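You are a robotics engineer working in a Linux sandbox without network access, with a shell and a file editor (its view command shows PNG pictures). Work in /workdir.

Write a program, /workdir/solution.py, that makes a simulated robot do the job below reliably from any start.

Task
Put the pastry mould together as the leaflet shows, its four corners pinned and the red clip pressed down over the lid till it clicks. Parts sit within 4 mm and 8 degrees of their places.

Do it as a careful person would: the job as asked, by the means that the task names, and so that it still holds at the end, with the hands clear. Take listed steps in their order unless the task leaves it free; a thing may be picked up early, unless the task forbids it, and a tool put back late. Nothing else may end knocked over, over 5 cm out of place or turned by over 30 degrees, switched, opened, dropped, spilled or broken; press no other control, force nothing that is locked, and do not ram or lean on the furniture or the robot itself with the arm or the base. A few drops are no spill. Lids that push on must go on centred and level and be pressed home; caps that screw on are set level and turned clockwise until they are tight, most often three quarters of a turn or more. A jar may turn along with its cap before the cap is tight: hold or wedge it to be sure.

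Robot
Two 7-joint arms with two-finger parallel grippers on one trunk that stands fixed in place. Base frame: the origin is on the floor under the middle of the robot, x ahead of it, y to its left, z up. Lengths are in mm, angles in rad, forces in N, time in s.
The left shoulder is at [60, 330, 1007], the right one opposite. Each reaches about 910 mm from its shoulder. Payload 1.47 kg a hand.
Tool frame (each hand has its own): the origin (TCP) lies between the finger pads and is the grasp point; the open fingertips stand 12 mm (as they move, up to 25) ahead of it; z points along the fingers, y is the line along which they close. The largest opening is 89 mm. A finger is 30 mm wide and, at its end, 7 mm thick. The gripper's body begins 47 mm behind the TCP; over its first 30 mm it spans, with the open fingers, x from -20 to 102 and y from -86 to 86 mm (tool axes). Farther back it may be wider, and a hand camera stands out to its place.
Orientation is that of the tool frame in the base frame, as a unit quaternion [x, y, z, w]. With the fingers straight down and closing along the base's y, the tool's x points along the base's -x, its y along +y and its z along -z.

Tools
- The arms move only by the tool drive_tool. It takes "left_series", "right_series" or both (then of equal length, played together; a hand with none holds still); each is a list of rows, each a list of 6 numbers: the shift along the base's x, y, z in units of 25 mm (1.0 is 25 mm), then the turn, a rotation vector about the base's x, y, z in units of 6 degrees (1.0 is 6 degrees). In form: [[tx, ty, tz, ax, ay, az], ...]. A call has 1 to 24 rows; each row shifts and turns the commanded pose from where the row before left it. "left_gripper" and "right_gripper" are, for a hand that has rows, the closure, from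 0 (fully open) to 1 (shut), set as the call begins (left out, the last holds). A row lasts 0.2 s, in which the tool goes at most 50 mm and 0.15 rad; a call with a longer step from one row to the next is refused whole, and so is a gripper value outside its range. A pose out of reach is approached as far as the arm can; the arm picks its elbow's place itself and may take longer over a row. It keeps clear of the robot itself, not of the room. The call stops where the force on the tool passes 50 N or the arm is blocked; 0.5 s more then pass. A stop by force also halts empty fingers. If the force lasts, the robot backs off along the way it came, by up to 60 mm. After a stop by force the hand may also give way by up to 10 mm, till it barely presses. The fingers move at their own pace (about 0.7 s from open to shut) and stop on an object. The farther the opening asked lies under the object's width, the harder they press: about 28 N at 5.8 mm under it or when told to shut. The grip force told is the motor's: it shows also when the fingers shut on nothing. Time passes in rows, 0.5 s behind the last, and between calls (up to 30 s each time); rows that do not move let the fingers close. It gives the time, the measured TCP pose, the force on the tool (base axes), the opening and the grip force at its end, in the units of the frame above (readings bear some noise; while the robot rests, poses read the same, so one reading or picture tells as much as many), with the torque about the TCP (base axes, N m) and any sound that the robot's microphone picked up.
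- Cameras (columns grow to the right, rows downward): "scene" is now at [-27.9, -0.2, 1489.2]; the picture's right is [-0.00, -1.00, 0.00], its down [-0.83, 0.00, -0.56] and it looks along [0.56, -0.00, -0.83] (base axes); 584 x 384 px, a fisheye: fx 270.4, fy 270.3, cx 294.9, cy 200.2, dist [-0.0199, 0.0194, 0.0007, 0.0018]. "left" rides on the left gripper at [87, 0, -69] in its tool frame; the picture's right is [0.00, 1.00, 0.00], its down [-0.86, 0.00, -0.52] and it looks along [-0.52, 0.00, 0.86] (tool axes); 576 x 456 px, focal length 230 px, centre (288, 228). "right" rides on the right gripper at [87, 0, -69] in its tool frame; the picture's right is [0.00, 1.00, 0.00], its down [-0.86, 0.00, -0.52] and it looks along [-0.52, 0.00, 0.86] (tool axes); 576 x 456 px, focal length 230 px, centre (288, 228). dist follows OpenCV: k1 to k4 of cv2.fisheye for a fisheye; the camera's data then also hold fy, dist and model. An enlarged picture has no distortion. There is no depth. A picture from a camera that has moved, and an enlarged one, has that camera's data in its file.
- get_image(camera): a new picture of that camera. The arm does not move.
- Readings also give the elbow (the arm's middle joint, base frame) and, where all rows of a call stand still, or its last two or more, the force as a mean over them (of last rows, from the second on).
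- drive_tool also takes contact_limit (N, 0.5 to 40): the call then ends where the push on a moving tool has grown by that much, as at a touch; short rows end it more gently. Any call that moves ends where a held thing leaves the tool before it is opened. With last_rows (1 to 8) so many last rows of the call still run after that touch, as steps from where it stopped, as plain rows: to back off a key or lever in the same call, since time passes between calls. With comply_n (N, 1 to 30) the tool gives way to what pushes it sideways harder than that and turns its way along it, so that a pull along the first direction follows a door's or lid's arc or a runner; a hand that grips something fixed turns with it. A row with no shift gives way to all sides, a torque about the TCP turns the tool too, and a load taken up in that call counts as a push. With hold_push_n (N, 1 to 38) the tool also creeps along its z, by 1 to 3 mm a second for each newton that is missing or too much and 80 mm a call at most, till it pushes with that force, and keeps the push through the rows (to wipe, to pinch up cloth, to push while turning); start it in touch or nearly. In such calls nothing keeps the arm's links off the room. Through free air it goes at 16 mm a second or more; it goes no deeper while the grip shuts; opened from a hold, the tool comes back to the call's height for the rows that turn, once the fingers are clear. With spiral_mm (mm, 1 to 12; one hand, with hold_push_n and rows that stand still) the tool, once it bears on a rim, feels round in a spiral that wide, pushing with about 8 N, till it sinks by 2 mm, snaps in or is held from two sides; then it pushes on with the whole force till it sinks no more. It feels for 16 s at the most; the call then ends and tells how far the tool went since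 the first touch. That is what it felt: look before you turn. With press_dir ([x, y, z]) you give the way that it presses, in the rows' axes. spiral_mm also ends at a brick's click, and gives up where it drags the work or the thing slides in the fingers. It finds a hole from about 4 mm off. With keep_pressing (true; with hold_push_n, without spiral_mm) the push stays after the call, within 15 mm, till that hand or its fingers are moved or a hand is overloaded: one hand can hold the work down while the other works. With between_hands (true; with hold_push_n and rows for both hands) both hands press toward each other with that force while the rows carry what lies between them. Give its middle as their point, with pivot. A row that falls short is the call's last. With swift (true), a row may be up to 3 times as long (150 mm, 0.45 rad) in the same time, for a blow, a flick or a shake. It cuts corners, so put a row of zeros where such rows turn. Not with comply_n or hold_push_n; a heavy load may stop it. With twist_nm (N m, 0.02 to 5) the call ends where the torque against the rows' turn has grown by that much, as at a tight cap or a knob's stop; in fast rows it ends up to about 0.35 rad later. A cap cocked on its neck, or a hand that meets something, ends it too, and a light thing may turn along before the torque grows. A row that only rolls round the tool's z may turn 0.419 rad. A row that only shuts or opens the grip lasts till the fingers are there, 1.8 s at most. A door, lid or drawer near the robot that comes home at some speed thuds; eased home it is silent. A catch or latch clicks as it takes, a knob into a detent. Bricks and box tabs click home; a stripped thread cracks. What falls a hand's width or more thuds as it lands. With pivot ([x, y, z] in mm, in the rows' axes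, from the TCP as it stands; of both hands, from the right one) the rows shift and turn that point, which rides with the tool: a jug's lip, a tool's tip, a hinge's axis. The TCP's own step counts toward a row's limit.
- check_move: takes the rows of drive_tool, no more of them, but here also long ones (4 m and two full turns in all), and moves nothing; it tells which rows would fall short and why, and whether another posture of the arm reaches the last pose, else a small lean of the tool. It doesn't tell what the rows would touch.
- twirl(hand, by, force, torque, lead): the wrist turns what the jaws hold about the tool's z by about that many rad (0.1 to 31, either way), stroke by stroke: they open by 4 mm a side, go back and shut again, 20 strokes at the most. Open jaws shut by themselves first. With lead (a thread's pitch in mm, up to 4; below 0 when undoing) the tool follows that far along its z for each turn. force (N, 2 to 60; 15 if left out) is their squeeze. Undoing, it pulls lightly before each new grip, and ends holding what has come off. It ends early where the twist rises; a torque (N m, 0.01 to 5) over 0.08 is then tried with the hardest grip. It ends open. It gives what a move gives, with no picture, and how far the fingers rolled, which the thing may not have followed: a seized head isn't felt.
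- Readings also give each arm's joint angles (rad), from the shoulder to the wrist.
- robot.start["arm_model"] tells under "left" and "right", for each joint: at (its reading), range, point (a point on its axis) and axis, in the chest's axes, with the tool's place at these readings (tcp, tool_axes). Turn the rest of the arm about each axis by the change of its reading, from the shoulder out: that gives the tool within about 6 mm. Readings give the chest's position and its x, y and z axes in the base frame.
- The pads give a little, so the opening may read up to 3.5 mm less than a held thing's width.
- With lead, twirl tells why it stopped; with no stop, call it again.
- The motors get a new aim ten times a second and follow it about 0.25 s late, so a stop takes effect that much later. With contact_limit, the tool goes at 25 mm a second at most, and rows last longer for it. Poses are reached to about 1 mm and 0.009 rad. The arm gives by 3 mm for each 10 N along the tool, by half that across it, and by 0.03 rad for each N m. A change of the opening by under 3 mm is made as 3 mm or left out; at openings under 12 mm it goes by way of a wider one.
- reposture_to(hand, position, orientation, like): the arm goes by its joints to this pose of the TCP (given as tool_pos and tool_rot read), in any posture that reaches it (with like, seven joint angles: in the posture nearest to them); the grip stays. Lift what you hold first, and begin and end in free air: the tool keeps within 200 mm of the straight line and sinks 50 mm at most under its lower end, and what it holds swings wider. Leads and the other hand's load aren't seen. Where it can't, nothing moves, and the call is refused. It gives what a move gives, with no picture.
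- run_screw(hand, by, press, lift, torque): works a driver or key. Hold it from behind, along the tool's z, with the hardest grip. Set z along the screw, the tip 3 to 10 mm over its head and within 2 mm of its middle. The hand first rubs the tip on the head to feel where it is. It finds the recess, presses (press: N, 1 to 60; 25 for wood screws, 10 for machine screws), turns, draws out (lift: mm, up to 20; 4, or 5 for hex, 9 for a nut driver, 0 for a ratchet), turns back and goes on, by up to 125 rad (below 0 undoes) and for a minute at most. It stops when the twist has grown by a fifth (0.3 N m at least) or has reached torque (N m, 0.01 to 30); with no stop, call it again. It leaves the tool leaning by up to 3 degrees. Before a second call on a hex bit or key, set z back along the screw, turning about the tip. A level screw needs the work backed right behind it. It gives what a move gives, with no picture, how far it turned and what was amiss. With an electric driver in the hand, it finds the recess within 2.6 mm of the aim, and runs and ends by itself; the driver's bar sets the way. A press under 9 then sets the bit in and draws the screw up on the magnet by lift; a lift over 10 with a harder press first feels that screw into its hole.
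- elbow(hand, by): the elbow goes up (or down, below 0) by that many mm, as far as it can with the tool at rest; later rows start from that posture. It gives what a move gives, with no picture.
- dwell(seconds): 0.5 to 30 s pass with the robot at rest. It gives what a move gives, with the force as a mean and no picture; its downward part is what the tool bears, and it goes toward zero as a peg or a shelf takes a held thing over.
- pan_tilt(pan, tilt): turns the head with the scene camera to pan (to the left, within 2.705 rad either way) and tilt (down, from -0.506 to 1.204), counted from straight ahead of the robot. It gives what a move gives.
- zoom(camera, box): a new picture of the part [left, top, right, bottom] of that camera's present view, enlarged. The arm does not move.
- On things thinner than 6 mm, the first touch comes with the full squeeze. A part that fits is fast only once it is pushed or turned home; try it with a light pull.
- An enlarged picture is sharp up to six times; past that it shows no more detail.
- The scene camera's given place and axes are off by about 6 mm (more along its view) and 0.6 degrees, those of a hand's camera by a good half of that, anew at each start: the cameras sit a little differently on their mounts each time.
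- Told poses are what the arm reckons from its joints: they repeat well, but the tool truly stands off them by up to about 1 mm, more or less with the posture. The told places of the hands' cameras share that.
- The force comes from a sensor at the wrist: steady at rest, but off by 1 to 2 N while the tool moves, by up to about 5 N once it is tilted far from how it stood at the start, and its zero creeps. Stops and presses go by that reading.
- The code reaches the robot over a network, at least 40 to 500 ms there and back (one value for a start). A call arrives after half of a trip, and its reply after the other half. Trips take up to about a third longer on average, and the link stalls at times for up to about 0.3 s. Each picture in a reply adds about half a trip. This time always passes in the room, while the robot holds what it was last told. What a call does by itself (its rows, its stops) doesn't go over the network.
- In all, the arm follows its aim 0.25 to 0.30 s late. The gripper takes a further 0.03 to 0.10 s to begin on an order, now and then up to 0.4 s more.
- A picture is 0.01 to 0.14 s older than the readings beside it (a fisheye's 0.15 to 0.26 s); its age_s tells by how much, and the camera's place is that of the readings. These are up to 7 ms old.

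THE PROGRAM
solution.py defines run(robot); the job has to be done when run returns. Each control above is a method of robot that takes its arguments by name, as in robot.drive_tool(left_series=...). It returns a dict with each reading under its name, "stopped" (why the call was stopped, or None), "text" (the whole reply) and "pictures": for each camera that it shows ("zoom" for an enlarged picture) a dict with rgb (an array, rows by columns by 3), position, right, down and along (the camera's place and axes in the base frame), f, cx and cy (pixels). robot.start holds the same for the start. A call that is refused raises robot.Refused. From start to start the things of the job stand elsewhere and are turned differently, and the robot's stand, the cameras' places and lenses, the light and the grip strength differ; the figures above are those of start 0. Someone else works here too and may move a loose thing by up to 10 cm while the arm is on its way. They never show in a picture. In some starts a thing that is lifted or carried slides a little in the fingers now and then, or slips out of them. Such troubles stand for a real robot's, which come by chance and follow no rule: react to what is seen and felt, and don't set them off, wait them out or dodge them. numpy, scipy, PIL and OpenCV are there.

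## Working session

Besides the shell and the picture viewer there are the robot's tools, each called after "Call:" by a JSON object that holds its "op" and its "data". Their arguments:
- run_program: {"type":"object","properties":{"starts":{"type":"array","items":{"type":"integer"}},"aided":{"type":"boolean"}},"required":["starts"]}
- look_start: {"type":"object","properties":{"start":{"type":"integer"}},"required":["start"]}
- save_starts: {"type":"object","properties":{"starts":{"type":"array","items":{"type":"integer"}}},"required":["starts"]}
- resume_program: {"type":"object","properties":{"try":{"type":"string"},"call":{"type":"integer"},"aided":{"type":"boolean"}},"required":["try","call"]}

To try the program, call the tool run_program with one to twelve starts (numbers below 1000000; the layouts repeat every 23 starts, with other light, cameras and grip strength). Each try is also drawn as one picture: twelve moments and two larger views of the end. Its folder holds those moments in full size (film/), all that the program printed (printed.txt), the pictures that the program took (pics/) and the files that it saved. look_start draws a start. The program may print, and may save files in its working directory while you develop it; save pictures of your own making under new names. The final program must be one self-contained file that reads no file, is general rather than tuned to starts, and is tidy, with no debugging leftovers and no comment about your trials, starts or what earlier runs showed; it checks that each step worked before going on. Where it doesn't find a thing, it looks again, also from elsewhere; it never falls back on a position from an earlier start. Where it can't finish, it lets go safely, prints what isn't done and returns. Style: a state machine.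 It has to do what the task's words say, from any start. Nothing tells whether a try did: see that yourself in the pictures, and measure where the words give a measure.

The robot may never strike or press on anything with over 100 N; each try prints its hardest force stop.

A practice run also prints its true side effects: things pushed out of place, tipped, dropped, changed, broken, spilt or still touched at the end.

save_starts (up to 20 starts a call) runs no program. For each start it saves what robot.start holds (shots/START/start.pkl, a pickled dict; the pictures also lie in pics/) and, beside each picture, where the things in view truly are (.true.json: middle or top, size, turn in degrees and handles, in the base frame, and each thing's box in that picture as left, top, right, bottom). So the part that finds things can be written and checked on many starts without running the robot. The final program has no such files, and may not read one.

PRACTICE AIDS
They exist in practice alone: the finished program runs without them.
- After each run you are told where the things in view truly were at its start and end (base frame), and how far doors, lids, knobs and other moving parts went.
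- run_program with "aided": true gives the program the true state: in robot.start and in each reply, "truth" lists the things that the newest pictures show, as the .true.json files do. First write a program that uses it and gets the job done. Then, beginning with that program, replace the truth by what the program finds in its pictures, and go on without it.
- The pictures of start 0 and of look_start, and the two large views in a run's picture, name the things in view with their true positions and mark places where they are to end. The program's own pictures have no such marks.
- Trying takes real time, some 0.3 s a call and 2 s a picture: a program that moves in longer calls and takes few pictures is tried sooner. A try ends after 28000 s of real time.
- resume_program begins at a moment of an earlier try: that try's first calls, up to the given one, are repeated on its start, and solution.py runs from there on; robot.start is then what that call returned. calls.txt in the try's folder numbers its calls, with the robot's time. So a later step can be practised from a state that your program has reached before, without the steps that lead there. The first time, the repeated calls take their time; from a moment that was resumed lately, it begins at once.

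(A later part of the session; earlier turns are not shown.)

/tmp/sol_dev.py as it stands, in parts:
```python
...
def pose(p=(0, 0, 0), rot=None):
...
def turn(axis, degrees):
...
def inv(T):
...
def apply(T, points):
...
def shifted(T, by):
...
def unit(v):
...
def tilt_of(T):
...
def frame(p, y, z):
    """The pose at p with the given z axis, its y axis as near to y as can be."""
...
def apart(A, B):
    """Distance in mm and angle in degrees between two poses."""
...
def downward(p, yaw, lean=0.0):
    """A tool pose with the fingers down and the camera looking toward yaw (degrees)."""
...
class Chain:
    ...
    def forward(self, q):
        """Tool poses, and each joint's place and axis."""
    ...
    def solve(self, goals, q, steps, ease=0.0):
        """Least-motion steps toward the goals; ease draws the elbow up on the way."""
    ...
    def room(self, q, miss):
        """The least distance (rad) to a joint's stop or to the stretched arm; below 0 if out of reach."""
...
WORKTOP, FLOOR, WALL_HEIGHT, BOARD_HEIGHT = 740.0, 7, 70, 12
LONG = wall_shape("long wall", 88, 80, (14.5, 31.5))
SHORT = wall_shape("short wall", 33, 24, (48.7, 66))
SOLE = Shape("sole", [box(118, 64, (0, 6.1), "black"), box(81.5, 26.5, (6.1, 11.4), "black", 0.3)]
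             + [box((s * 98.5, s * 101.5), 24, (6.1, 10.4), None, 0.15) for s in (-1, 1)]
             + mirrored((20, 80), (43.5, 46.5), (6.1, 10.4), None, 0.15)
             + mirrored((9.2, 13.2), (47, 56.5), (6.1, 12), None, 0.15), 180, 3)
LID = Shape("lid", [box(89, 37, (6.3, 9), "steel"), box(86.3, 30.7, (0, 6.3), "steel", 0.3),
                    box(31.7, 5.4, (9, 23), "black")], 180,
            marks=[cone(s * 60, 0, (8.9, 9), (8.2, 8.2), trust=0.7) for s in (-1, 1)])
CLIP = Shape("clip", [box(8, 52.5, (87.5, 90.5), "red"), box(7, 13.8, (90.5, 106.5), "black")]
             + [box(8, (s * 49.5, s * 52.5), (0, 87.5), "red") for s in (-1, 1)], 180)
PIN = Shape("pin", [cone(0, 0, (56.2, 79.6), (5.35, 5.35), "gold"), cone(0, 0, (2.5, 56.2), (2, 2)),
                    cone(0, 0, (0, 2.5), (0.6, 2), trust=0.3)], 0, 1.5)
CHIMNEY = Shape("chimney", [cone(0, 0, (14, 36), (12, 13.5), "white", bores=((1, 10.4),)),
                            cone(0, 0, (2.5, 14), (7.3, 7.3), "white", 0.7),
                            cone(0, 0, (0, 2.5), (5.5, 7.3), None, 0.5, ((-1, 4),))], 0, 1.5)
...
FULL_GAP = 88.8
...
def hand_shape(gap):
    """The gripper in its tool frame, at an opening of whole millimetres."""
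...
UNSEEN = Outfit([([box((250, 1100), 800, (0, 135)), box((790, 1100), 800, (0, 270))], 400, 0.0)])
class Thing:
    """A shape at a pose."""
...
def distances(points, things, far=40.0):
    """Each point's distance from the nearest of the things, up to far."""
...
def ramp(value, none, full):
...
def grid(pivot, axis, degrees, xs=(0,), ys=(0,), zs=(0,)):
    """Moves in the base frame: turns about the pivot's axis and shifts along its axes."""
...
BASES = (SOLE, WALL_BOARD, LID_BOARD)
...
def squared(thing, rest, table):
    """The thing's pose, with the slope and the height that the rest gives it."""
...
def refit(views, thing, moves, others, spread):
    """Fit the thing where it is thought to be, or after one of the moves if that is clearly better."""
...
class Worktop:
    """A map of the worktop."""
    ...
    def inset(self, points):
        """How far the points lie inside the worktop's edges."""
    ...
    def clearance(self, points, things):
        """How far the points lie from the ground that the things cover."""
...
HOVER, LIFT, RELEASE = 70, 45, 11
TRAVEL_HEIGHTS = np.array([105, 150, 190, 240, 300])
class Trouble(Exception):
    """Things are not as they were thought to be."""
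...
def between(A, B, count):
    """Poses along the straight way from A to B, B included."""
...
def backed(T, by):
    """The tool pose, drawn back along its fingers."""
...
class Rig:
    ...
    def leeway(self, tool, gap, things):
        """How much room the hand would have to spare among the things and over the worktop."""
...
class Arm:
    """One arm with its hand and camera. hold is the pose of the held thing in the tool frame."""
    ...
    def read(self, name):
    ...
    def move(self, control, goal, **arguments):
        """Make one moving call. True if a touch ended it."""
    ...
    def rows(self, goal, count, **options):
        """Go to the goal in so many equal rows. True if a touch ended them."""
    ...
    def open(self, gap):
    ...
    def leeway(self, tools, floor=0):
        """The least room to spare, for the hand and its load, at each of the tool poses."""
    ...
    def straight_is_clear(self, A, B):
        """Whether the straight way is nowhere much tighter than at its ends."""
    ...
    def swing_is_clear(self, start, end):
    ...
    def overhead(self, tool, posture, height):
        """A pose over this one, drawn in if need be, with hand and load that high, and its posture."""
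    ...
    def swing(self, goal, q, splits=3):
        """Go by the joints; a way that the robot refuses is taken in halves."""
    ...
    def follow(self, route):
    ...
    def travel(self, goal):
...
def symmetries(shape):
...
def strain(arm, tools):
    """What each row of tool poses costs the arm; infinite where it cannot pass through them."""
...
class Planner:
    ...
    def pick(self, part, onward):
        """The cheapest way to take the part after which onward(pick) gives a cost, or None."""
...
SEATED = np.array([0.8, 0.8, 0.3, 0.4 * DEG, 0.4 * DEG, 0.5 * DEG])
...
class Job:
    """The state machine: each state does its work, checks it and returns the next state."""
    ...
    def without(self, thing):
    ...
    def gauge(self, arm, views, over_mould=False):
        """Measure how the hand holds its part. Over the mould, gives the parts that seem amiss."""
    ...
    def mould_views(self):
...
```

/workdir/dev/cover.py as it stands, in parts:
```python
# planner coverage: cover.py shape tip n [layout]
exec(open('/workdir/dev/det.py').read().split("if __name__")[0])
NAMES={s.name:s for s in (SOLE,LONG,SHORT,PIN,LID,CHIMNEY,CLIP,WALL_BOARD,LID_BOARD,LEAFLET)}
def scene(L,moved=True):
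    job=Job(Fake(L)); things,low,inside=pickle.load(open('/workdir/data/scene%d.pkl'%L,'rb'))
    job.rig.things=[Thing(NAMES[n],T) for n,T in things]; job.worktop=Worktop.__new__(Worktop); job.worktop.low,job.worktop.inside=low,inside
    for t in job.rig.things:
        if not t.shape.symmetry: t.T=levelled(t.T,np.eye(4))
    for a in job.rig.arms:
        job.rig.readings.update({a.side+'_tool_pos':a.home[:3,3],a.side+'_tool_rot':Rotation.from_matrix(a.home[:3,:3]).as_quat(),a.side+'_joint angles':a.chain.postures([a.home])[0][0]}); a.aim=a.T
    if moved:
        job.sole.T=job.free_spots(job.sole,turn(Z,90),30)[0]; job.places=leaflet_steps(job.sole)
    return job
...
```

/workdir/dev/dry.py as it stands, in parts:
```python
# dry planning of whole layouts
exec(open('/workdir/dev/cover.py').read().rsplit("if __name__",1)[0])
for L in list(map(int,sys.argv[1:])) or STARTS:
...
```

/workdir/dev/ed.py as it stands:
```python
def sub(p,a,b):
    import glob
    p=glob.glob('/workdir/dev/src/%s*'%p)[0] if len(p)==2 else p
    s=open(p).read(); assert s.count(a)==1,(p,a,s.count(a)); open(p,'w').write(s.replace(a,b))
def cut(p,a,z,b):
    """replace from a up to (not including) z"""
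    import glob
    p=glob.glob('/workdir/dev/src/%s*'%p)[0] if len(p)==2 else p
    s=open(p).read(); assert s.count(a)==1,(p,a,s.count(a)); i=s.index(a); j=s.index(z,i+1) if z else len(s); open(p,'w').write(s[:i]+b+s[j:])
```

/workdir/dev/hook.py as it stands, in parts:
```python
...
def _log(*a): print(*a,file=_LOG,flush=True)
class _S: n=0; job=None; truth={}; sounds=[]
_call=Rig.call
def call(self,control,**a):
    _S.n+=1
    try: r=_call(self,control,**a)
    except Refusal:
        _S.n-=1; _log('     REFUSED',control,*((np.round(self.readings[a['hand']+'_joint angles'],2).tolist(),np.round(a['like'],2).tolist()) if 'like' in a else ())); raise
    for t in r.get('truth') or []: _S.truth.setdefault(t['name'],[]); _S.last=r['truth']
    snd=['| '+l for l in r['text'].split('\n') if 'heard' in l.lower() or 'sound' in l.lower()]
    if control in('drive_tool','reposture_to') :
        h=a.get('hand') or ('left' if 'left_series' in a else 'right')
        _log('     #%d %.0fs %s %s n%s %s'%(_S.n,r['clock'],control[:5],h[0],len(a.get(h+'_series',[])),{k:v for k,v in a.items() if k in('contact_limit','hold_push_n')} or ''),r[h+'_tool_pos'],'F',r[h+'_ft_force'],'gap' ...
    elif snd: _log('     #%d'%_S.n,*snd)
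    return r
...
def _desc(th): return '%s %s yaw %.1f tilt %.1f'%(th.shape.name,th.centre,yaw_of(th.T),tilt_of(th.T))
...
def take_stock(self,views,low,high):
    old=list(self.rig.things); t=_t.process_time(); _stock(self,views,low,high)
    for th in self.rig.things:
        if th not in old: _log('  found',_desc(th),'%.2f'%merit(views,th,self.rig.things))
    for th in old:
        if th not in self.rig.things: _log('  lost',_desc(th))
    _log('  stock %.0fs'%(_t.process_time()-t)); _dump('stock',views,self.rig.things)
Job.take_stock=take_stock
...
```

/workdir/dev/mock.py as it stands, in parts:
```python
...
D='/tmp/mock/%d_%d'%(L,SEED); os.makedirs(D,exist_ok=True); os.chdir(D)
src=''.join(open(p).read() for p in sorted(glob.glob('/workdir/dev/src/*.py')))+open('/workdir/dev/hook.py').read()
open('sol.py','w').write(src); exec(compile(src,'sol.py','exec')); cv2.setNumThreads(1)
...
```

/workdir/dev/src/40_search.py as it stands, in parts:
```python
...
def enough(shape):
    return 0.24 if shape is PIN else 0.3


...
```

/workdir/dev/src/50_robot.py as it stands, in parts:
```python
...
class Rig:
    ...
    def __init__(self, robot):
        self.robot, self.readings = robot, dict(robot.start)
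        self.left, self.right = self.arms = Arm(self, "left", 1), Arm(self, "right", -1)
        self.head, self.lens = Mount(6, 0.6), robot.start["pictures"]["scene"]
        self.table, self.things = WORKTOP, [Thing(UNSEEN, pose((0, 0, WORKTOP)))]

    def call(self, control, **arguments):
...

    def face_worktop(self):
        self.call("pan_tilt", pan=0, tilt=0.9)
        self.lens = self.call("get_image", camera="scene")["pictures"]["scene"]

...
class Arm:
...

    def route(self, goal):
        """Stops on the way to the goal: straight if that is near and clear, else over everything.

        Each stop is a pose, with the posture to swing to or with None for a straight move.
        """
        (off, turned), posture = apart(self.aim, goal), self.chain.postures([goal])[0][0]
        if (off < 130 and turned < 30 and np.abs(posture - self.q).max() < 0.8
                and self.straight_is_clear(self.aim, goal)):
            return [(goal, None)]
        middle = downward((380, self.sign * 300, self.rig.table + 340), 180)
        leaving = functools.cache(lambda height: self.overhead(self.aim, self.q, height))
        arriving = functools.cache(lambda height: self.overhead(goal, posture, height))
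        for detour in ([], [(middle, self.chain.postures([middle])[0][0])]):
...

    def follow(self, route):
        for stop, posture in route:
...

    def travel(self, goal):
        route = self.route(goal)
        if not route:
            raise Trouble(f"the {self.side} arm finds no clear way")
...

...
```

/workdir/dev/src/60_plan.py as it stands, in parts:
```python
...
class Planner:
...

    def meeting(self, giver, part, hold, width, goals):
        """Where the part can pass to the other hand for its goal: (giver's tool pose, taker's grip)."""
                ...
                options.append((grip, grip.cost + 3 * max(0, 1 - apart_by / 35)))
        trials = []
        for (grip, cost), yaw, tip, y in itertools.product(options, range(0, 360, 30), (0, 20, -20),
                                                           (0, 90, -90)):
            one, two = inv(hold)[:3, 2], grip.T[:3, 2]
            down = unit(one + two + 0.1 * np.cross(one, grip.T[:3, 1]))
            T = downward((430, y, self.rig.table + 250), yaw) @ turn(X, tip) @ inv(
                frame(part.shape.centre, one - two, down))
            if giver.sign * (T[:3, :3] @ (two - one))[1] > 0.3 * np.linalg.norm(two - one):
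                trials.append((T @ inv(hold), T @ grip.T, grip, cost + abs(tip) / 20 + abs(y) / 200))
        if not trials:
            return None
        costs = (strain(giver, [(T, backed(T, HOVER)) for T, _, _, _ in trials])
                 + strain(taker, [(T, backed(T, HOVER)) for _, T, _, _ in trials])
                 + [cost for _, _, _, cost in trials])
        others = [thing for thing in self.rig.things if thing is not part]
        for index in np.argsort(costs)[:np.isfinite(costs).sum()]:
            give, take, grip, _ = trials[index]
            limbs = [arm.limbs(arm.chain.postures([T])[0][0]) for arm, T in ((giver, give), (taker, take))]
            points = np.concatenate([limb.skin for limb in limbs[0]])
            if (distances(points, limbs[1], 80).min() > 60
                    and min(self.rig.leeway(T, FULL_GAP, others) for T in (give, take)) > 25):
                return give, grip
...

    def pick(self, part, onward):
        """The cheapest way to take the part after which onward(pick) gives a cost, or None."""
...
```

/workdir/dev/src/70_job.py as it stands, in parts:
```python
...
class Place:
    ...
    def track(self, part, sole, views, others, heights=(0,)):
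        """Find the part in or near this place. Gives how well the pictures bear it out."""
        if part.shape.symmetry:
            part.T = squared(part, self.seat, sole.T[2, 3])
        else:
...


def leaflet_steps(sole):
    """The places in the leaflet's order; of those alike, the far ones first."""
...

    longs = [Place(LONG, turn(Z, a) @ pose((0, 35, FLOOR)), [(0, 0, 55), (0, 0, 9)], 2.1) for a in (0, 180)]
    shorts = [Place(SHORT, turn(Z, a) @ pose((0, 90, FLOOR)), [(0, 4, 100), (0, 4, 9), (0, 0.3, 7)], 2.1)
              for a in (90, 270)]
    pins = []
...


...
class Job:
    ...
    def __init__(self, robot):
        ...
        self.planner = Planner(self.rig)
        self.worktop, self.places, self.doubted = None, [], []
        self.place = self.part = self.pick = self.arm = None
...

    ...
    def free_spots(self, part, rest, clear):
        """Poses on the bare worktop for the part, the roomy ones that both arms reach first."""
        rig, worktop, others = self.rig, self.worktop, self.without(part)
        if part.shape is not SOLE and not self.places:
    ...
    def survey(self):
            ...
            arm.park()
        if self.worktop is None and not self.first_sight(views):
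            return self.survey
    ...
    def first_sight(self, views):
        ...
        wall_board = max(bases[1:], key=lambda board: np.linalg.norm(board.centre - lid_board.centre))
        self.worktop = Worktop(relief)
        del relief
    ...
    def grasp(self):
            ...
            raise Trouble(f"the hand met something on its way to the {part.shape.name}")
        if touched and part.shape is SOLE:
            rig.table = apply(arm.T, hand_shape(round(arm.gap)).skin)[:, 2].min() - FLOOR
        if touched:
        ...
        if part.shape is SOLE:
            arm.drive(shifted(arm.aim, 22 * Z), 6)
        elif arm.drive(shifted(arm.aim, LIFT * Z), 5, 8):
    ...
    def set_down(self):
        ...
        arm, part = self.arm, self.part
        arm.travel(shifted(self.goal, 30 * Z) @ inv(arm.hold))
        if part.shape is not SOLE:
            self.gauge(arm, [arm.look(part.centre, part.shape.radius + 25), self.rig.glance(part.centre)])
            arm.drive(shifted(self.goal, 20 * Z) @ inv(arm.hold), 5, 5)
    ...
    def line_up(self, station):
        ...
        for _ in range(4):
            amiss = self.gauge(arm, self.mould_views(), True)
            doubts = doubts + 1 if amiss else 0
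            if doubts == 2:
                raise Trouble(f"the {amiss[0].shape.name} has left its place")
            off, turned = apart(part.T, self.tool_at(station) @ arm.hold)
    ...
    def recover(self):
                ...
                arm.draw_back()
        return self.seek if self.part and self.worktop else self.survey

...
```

```bash
cd /workdir && python3 -c "
import json,glob
t=json.load(open(glob.glob('shots/1/pics/*scene.true.json')[0])); print(str(t)[:900])"; cat > /tmp/e.py <<'EOF'
exec(open('/workdir/dev/ed.py').read())
sub('40','''    return 0.24 if shape is PIN else 0.3
''','''    """The merit from which a thing is believed; the bare mould's rim alone looks rather like the lid."""
    return {PIN: 0.24, LID: 0.45}.get(shape, 0.3)
''')
# worktop lives in the rig
sub('50','''        self.table, self.things = WORKTOP, [Thing(UNSEEN, pose((0, 0, WORKTOP)))]
''','''        self.table, self.worktop = WORKTOP, None
        self.things = [Thing(UNSEEN, pose((0, 0, WORKTOP)))]
''')
sub('50','''    def face_worktop(self):''','''    def hazard(self, points, load):
        """How much harm the load could do, or come to, if it fell at each of these points."""
        reach = 50 + 0.6 * load.shape.radius
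        mould = [thing for thing in self.things if thing.shape is SOLE and thing is not load]
        return (ramp(self.worktop.clearance(points, mould), reach, 0)
                + 2 * ramp(self.worktop.inset(points), reach, 0))

    def face_worktop(self):''')
sub('70','self.worktop, self.places, self.doubted = None, [], []','self.places, self.doubted = [], []')
sub('70','rig, worktop, others = self.rig, self.worktop, self.without(part)','rig, worktop, others = self.rig, self.rig.worktop, self.without(part)')
sub('70','if self.worktop is None and','if rig.worktop is None and')
sub('70','self.worktop = Worktop(relief)','rig.worktop = Worktop(relief)')
sub('70','self.part and self.worktop else','self.part and self.rig.worktop else')
cut('50','    def route(self, goal):','    def follow(self, route):','''    def detours(self, first, last):
        """Lists of stops between two postures, the best first; a load goes round the mould if it can."""
        middle = downward((380, self.sign * 300, self.rig.table + 340), 180)
        plain = [[], [(middle, self.chain.postures([middle])[0][0])]]
        if not self.held or self.held.shape is SOLE:
            return plain
        load = apply(self.hold, self.held.shape.centre)
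        start, end = (apply(T, load) for T in self.chain.forward(np.array([first, last]))[0])
        sole = next(thing for thing in self.rig.things if thing.shape is SOLE)
        reach = np.array([64, 118, 0]) + 50 + 0.6 * self.held.shape.radius
        ring = [sole.centre + reach * (x, y, 0) for x, y in ((0, 1), (1, 1), (1, 0), (1, -1), (0, -1))]

        def cost(way):
            legs = zip((start, *way), (*way, end))
            return sum(math.dist(a[:2], b[:2]) * (1 + 8 * self.rig.hazard(np.linspace(a, b, 20), self.held).mean())
                       + 80 for a, b in legs)

        ways = sorted((way for count in range(3) for way in itertools.permutations(ring, count)), key=cost)
        detours = []
        for way in itertools.takewhile(len, ways[:4]):
            along = np.cumsum([math.dist(a[:2], b[:2]) for a, b in zip((start, *way), (*way, end))])
            guides = first + np.outer(along[:-1] / along[-1], last - first)
            tools = np.array([shifted(T, [*(point - apply(T, load))[:2], 0])
                              for T, point in zip(self.chain.forward(guides)[0], way)])
            postures, miss = self.chain.solve(tools, guides, 15)
            if self.chain.room(postures, miss).min() > 0.03:
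                detours.append(list(zip(tools, postures)))
        return detours + plain

    def route(self, goal, straight=130):
        """Stops on the way to the goal: straight if that is near and clear, else over everything.

        Each stop is a pose, with the posture to swing to or with None for a straight move.
        """
        (off, turned), posture = apart(self.aim, goal), self.chain.postures([goal])[0][0]
        if (off < straight and turned < 30 and np.abs(posture - self.q).max() < 0.8 + off / 500
                and self.straight_is_clear(self.aim, goal)):
            return [(goal, None)]
        leaving = functools.cache(lambda height: self.overhead(self.aim, self.q, height))
        arriving = functools.cache(lambda height: self.overhead(goal, posture, height))
        for heights in sorted(itertools.product(TRAVEL_HEIGHTS, repeat=2), key=max):
            first, last = leaving(heights[0]), arriving(heights[1])
            for detour in self.detours(first[1], last[1]) if first and last else ():
                stops = [first, *detour, last]
                if all(self.swing_is_clear(a[1], b[1]) for a, b in zip(stops, stops[1:])):
                    return [(first[0], None), *stops[1:], (goal, None)]
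        return None

''')
sub('50','''    def travel(self, goal):
        route = self.route(goal)
''','''    def travel(self, goal, **options):
        route = self.route(goal, **options)
''')
sub('70','''        arm.travel(shifted(self.goal, 30 * Z) @ inv(arm.hold))
        if part.shape is not SOLE:
''','''        arm.travel(shifted(self.goal, 30 * Z) @ inv(arm.hold), straight=450 if part.shape is SOLE else 130)
        if part.shape is not SOLE:
''')
sub('70','shifted(arm.aim, 22 * Z), 6)','shifted(arm.aim, 28 * Z), 6)')
# hand-over spot
sub('60','''    def meeting(self, giver, part, hold, width, goals):''','''    def meeting_points(self, part):
        """Points in reach of both hands, low over worktop that is as bare as can be, the best first."""
        rig = self.rig
        points = np.array(list(itertools.product(range(360, 621, 20), range(-320, 321, 20), [rig.table])))
        others = [thing for thing in rig.things if thing is not part and thing.shape not in BASES[1:]]
        far = np.max([np.linalg.norm((points - arm.chain.shoulder)[:, :2], axis=1) for arm in rig.arms], 0)
        cost = (4 * rig.hazard(points, part) + ramp(rig.worktop.clearance(points, others), 150, 0)
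                + ramp(far, 600, 800) + np.linalg.norm(points - part.centre, axis=1) / 600)
        chosen = []
        for height in (190, 230, 260):
            chosen.append(points[cost.argmin()] + height * Z)
            cost[np.linalg.norm(points - points[cost.argmin()], axis=1) < 70] += 1
        return chosen + [np.array([430, 0, rig.table + 260])]

    def meeting(self, giver, part, hold, width, goals):''')
cut('60','''        trials = []
        for (grip, cost), yaw, tip, y''','    def pick(self, part, onward):','''        trials = []
        for (grip, cost), yaw, tip in itertools.product(options, range(0, 360, 20), (0, 20, -20)):
            one, two = inv(hold)[:3, 2], grip.T[:3, 2]
            down = unit(one + two + 0.1 * np.cross(one, grip.T[:3, 1]))
            T = downward((0, 0, 0), yaw) @ turn(X, tip) @ inv(frame(part.shape.centre, one - two, down))
            if giver.sign * (T[:3, :3] @ (two - one))[1] > 0.3 * np.linalg.norm(two - one):
                trials.append((T, grip, cost + abs(tip) / 20))
        others = [thing for thing in self.rig.things if thing is not part]
        for point in self.meeting_points(part) if trials else ():
            gives = [shifted(T, point) @ inv(hold) for T, _, _ in trials]
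            takes = [shifted(T, point) @ grip.T for T, grip, _ in trials]
            costs = (strain(giver, [(T, backed(T, HOVER)) for T in gives])
                     + strain(taker, [(T, backed(T, HOVER)) for T in takes]) + [cost for _, _, cost in trials])
            for k in np.argsort(costs)[:np.isfinite(costs).sum()]:
                limbs = [arm.limbs(arm.chain.postures([T])[0][0]) for arm, T in ((giver, gives[k]), (taker, takes[k]))]
                if (distances(np.concatenate([limb.skin for limb in limbs[0]]), limbs[1], 80).min() > 60
                        and min(self.rig.leeway(T, FULL_GAP, others) for T in (gives[k], takes[k])) > 25):
                    return gives[k], trials[k][1]
        return None

''')
# tracking
cut('70','''        if part.shape.symmetry:
            part.T = squared(part, self.seat''','def leaflet_steps','''        goal, shifts = self.goal(sole), np.arange(-5, 6)
        if part.shape.symmetry:
            goal = min((goal @ symmetry for symmetry in symmetries(part.shape)), key=lambda T: apart(T, part.T)[1])
            part.T = between(squared(part, self.seat, sole.T[2, 3]), goal, 2)[0]
        else:
            part.T = goal
        moves = [grid(part.T, Z, shifts if part.shape.symmetry else [0], shifts, shifts, heights)]
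        if part.shape in (LONG, SHORT):
            moves.append(grid(part.T, Z, (-1, 0, 1), np.arange(-45, 46), (-1, 0, 1)))
        return refit(views, part, np.concatenate(moves), others, SEATED)


''')
sub('70','(0, 0.3, 7)], 2.1)\n              for a in (90, 270)]','(0, 0.3, 7)], 2.1,\n                    longs) for a in (90, 270)]')
sub('70','''            amiss = self.gauge(arm, self.mould_views(), True)
            doubts = doubts + 1 if amiss else 0
            if doubts == 2:
''','''            amiss = [thing for thing in self.gauge(arm, self.mould_views(), True) if thing not in self.doubted]
            doubts = doubts + 1 if amiss else 0
            if doubts == 2:
                self.doubted += amiss
''')
sub('70','''        if touched and part.shape is SOLE:
            rig.table''','''        if touched and part.shape is SOLE and abs(short) < 4 and abs(part.T[2, 3] - rig.table) < 1:
            rig.table''')
sub('/workdir/dev/cover.py',"job.worktop=Worktop.__new__(Worktop); job.worktop.low","job.worktop=job.rig.worktop=Worktop.__new__(Worktop); job.worktop.low")
sub('/workdir/dev/det.py',"job.worktop.low,job.worktop.inside","rig.worktop.low,rig.worktop.inside")
EOF
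python3 /tmp/e.py; grep -h -A3 "== grasp.*sole" runs/020_*/log.txt | grep TOUCH | cut -c1-120 | head -3; grep -h "  table" runs/020_*/log.txt | cut -c1-14 | sort | uniq -c; python3 dev/cover.py 8 LONG:92 SHORT:93 SHORT:-86 CHIMNEY:86 LID:157 PIN:87 CLIP:90
```

```text
{'time_s': 0.0, 'things': [{'name': 'mould sole', 'centre': [640.0, 45.0, 746.0], 'size': [236.0, 128.0, 12.0], 'yaw': -90.0, 'tilt': 0, 'foot_top_z': [740.0, 752.0], 'box': [255, 201, 321, 230]}, {'name': 'long mould wall', 'centre': [848.0, 433.0, 747.0], 'size': [205.0, 19.0, 70.0], 'yaw': 105.0, 'tilt': 95, 'foot_top_z': [735.0, 759.0], 'box': [181, 170, 224, 186]}, {'name': 'short mould wall', 'centre': [537.0, 305.0, 787.0], 'size': [95.0, 19.0, 70.0], 'yaw': -113.0, 'tilt': 0, 'foot_top_z': [752.0, 822.0], 'box': [201, 216, 223, 238]}, {'name': 'long mould wall', 'centre': [693.0, 186.0, 775.0], 'size': [205.0, 19.0, 70.0], 'yaw': -179.0, 'tilt': 0, 'foot_top_z': [740.0, 810.0], 'box': [248, 192, 256, 223]}, {'name': 'short mould wall', 'centre': [677.0, 421.0, 787.0], 'size': [95.0, 19.0, 70.0], 'yaw': -116.0, 'tilt': 0, 'foot_top_z': [752.0, 822.0], 'box': [183, 188, 202, 208]},
     #42 92s drive l n11 {'contact_limit': 5.0} [610.8, 63.1, 766.7] F [0.1, 0.2, 0.2] gap 66.0 TOUCH
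     #44 86s drive l n11 {'contact_limit': 5.0} [599.1, 148.1, 766.7] F [0.0, 0.3, 0.9] gap 66.0 TOUCH
     #44 97s drive l n11 {'contact_limit': 5.0} [591.3, 44.7, 766.7] F [0.1, 0.2, 0.9] gap 65.9 TOUCH
      2   table 739.3 
      5   table 739.4 
      2   table 739.6 
      3   table 739.7 
      8   table 740.0 
LONG:92 {'goal+pass w3f': 8} 0.9s
SHORT:93 {'goal+pass w66': 8} 1.3s
SHORT:-86 {'goal+pass w66': 8} 1.3s
CHIMNEY:86 {'goal w26': 7, 'goal+pass w14': 1} 0.9s
LID:157 {'goal+pass w61': 8} 0.5s
PIN:87 {'goal w11': 2, 'FAIL': 2, 'goal+pass w4f': 4} 1.0s 1(454,-50 lid board 7) 7(471,-73 sole 19)
CLIP:90 {'goal+pass w3': 8} 0.6s
```

```bash
cd /workdir && cat > /tmp/e.py <<'EOF'
exec(open('/workdir/dev/ed.py').read())
sub('70','''        if touched and part.shape is SOLE and abs(short) < 4 and abs(part.T[2, 3] - rig.table) < 1:
            rig.table = apply(arm.T, hand_shape(round(arm.gap)).skin)[:, 2].min() - FLOOR
''','''        felt = arm.height(arm.T) - FLOOR
        if touched and part.shape is SOLE and abs(felt) < 2.5:
            rig.table += felt
''')
sub('/workdir/dev/hook.py',"    for t in r.get('truth') or []: _S.truth.setdefault(t['name'],[]); _S.last=r['truth']\n","    if control=='zoom' and r.get('truth'): _S.truth[_S.n]=r['truth']\n")
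sub('/workdir/dev/hook.py',"    _log('  stock %.0fs'","""    tr={(t['name'],*t['centre']):t for v in views for t in _S.truth.get(v.n,[]) if t['name'] in _TN}
    _S.stock[_S.n]=(list(tr.values()),low,high,[(t.shape.name,t.T.copy()) for t in old if hasattr(t.shape,'name')]); _pk.dump(_S.stock,open('truth.pkl','wb'))
    for t in tr.values():
        c=[th for th in self.rig.things if th.shape is _TN[t['name']]]; th=min(c,key=lambda th:np.linalg.norm(th.centre-t['centre'])) if c else None
        if not th or np.linalg.norm(th.centre-t['centre'])>6 or abs(tilt_of(th.T)-t['tilt'])>8: _log('  ** WRONG',t['name'],t['centre'],t['yaw'],t['tilt'],'<>',th and _desc(th))
    _log('  stock %.0fs'""")
sub('/workdir/dev/hook.py',"class _S: n=0; job=None; truth={}; sounds=[]\n","class _S: n=0; job=None; truth={}; sounds=[]; stock={}\n_TN={'mould sole':SOLE,'long mould wall':LONG,'short mould wall':SHORT,'corner pin':PIN,'mould lid':LID,'pastry chimney':CHIMNEY,'lid clip':CLIP}\n")
EOF
python3 /tmp/e.py; cat > dev/drop.py <<'EOF'
# ---- dev only: forced drops; start//1000: 1 sole+walls, 2 pins, 3 lid/clip/chimneys without pins
import re as _re
_START=int(_re.findall(r'\d+',_os.getcwd())[-1]); _MODE=_START//1000; _RND=np.random.default_rng(_START)
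_QUOTA={1:{SOLE:1,LONG:2,SHORT:2},2:{PIN:2},3:{LID:3,CLIP:2,CHIMNEY:2}}[_MODE]; _DROPS={}
MOST_ATTEMPTS,MOST_SURVEYS,MOST_TROUBLES=9,9,40
_follow=Arm.follow
def follow(self,route):
    job=_S.job; swings=[k for k,(_,q) in enumerate(route) if q is not None]
    key=self.held and (self.held.shape,id(job.place))
    if not self.held or not swings or _DROPS.get(key,0)>=_QUOTA.get(self.held.shape,0) or _RND.random()<.15: return _follow(self,route)
    _DROPS[key]=_DROPS.get(key,0)+1; k=_RND.choice(swings); _follow(self,route[:k]); part=self.held
    u=_RND.uniform(.05,.85); q0=self.q; q=q0+u*(route[k][1]-q0); A,B=self.chain.forward(np.array([q,q+.05*(route[k][1]-q0)]))[0]
    self.swing(A,q); d=unit((B-A)[:3,3]*(1,1,0)); w=self.width; _log('  ** forced drop',_desc(part)); self.held=None
    self.rows(shifted(self.aim,45*d),2,**{self.side+'_gripper':float(max(0,1-(w+12)/FULL_GAP))}) if False else None
    try: self.rows(shifted(self.aim,50*d),2,**{self.side+'_gripper':float(max(0,1-(w+14)/FULL_GAP))})
    except Trouble: pass
    self.open(0)
    raise Trouble(f"the {part.shape.name} slipped (forced)")
Arm.follow=follow
_steps=leaflet_steps
def leaflet_steps(sole):
    keep={1:(LONG,SHORT),2:(LONG,SHORT,PIN),3:(LONG,SHORT,LID,CLIP,CHIMNEY)}[_MODE]
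    return [p for p in _steps(sole) if p.shape in keep]
_choose=Job.choose
def choose(self):
    return self.give_up if self.rig.readings['clock']>1700 else _choose(self)
Job.choose=choose
EOF
sed -i '/if False else None/d' dev/drop.py; (python3 dev/mock.py 1 1 0.01 & python3 dev/mock.py 9 2 0.01 0.003; wait); python3 dev/sum.py 'm1_1'; python3 dev/sum.py 'm9_2'; python3 -c "
for m in (1,2,3): print([ (s,s%23) for s in range(m*1000,m*1000+23) if s%23 in (0,3,5,7,9,10,13,14,16,18)])"
```

```text
##### 1_1
#29  plan sole [643 42 746 ] 90 tilt 0 left w 53 gap 66 feel True lean 0 0 0.1s
#107  plan long wall [851 431 748] 104 tilt 92 left w 3 gap 15 skew 18 feel True lean 16 7 0.4s
== insert #188 short wall   ** slid
  >> The mould is put together. MOCK seated 12/12 calls 432 155s
##### 9_2
#29  plan sole [588 148 746 ] 90 tilt 0 left w 53 gap 66 feel True lean 0 0 0.1s
#107  plan long wall [801 308 753] 91 tilt 84 left w 3 gap 15 feel True lean 6 4 0.6s
  >> The mould is put together. MOCK seated 12/12 calls 426 156s
[(1002, 13), (1003, 14), (1005, 16), (1007, 18), (1012, 0), (1015, 3), (1017, 5), (1019, 7), (1021, 9), (1022, 10)]
[(2001, 0), (2004, 3), (2006, 5), (2008, 7), (2010, 9), (2011, 10), (2014, 13), (2015, 14), (2017, 16), (2019, 18)]
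[(3000, 10), (3003, 13), (3004, 14), (3006, 16), (3008, 18), (3013, 0), (3016, 3), (3018, 5), (3020, 7), (3022, 9)]
```

```bash
cd /workdir; ls; ls dev dev/src; wc -l dev/src/*.py
```

```text
backup
data
dev
pics
runs
shots
solution.py
start0
tools_truth.py
dev:
build.py
cover.py
det.py
drop.py
dry.py
dv.py
ed.py
exp_lib.py
fit1.py
fit2.py
geo0.py
hook.py
lg.sh
lib0.py
mock.py
mont.py
par1.pkl
resume.py
rv.py
sc.py
src
st.py
sum.py

dev/src:
00_base.py
10_kin.py
20_shapes.py
30_fit.py
40_search.py
50_robot.py
60_plan.py
70_job.py
    82 dev/src/00_base.py
    72 dev/src/10_kin.py
   307 dev/src/20_shapes.py
   268 dev/src/30_fit.py
   277 dev/src/40_search.py
   358 dev/src/50_robot.py
   245 dev/src/60_plan.py
   621 dev/src/70_job.py
  2230 total
```

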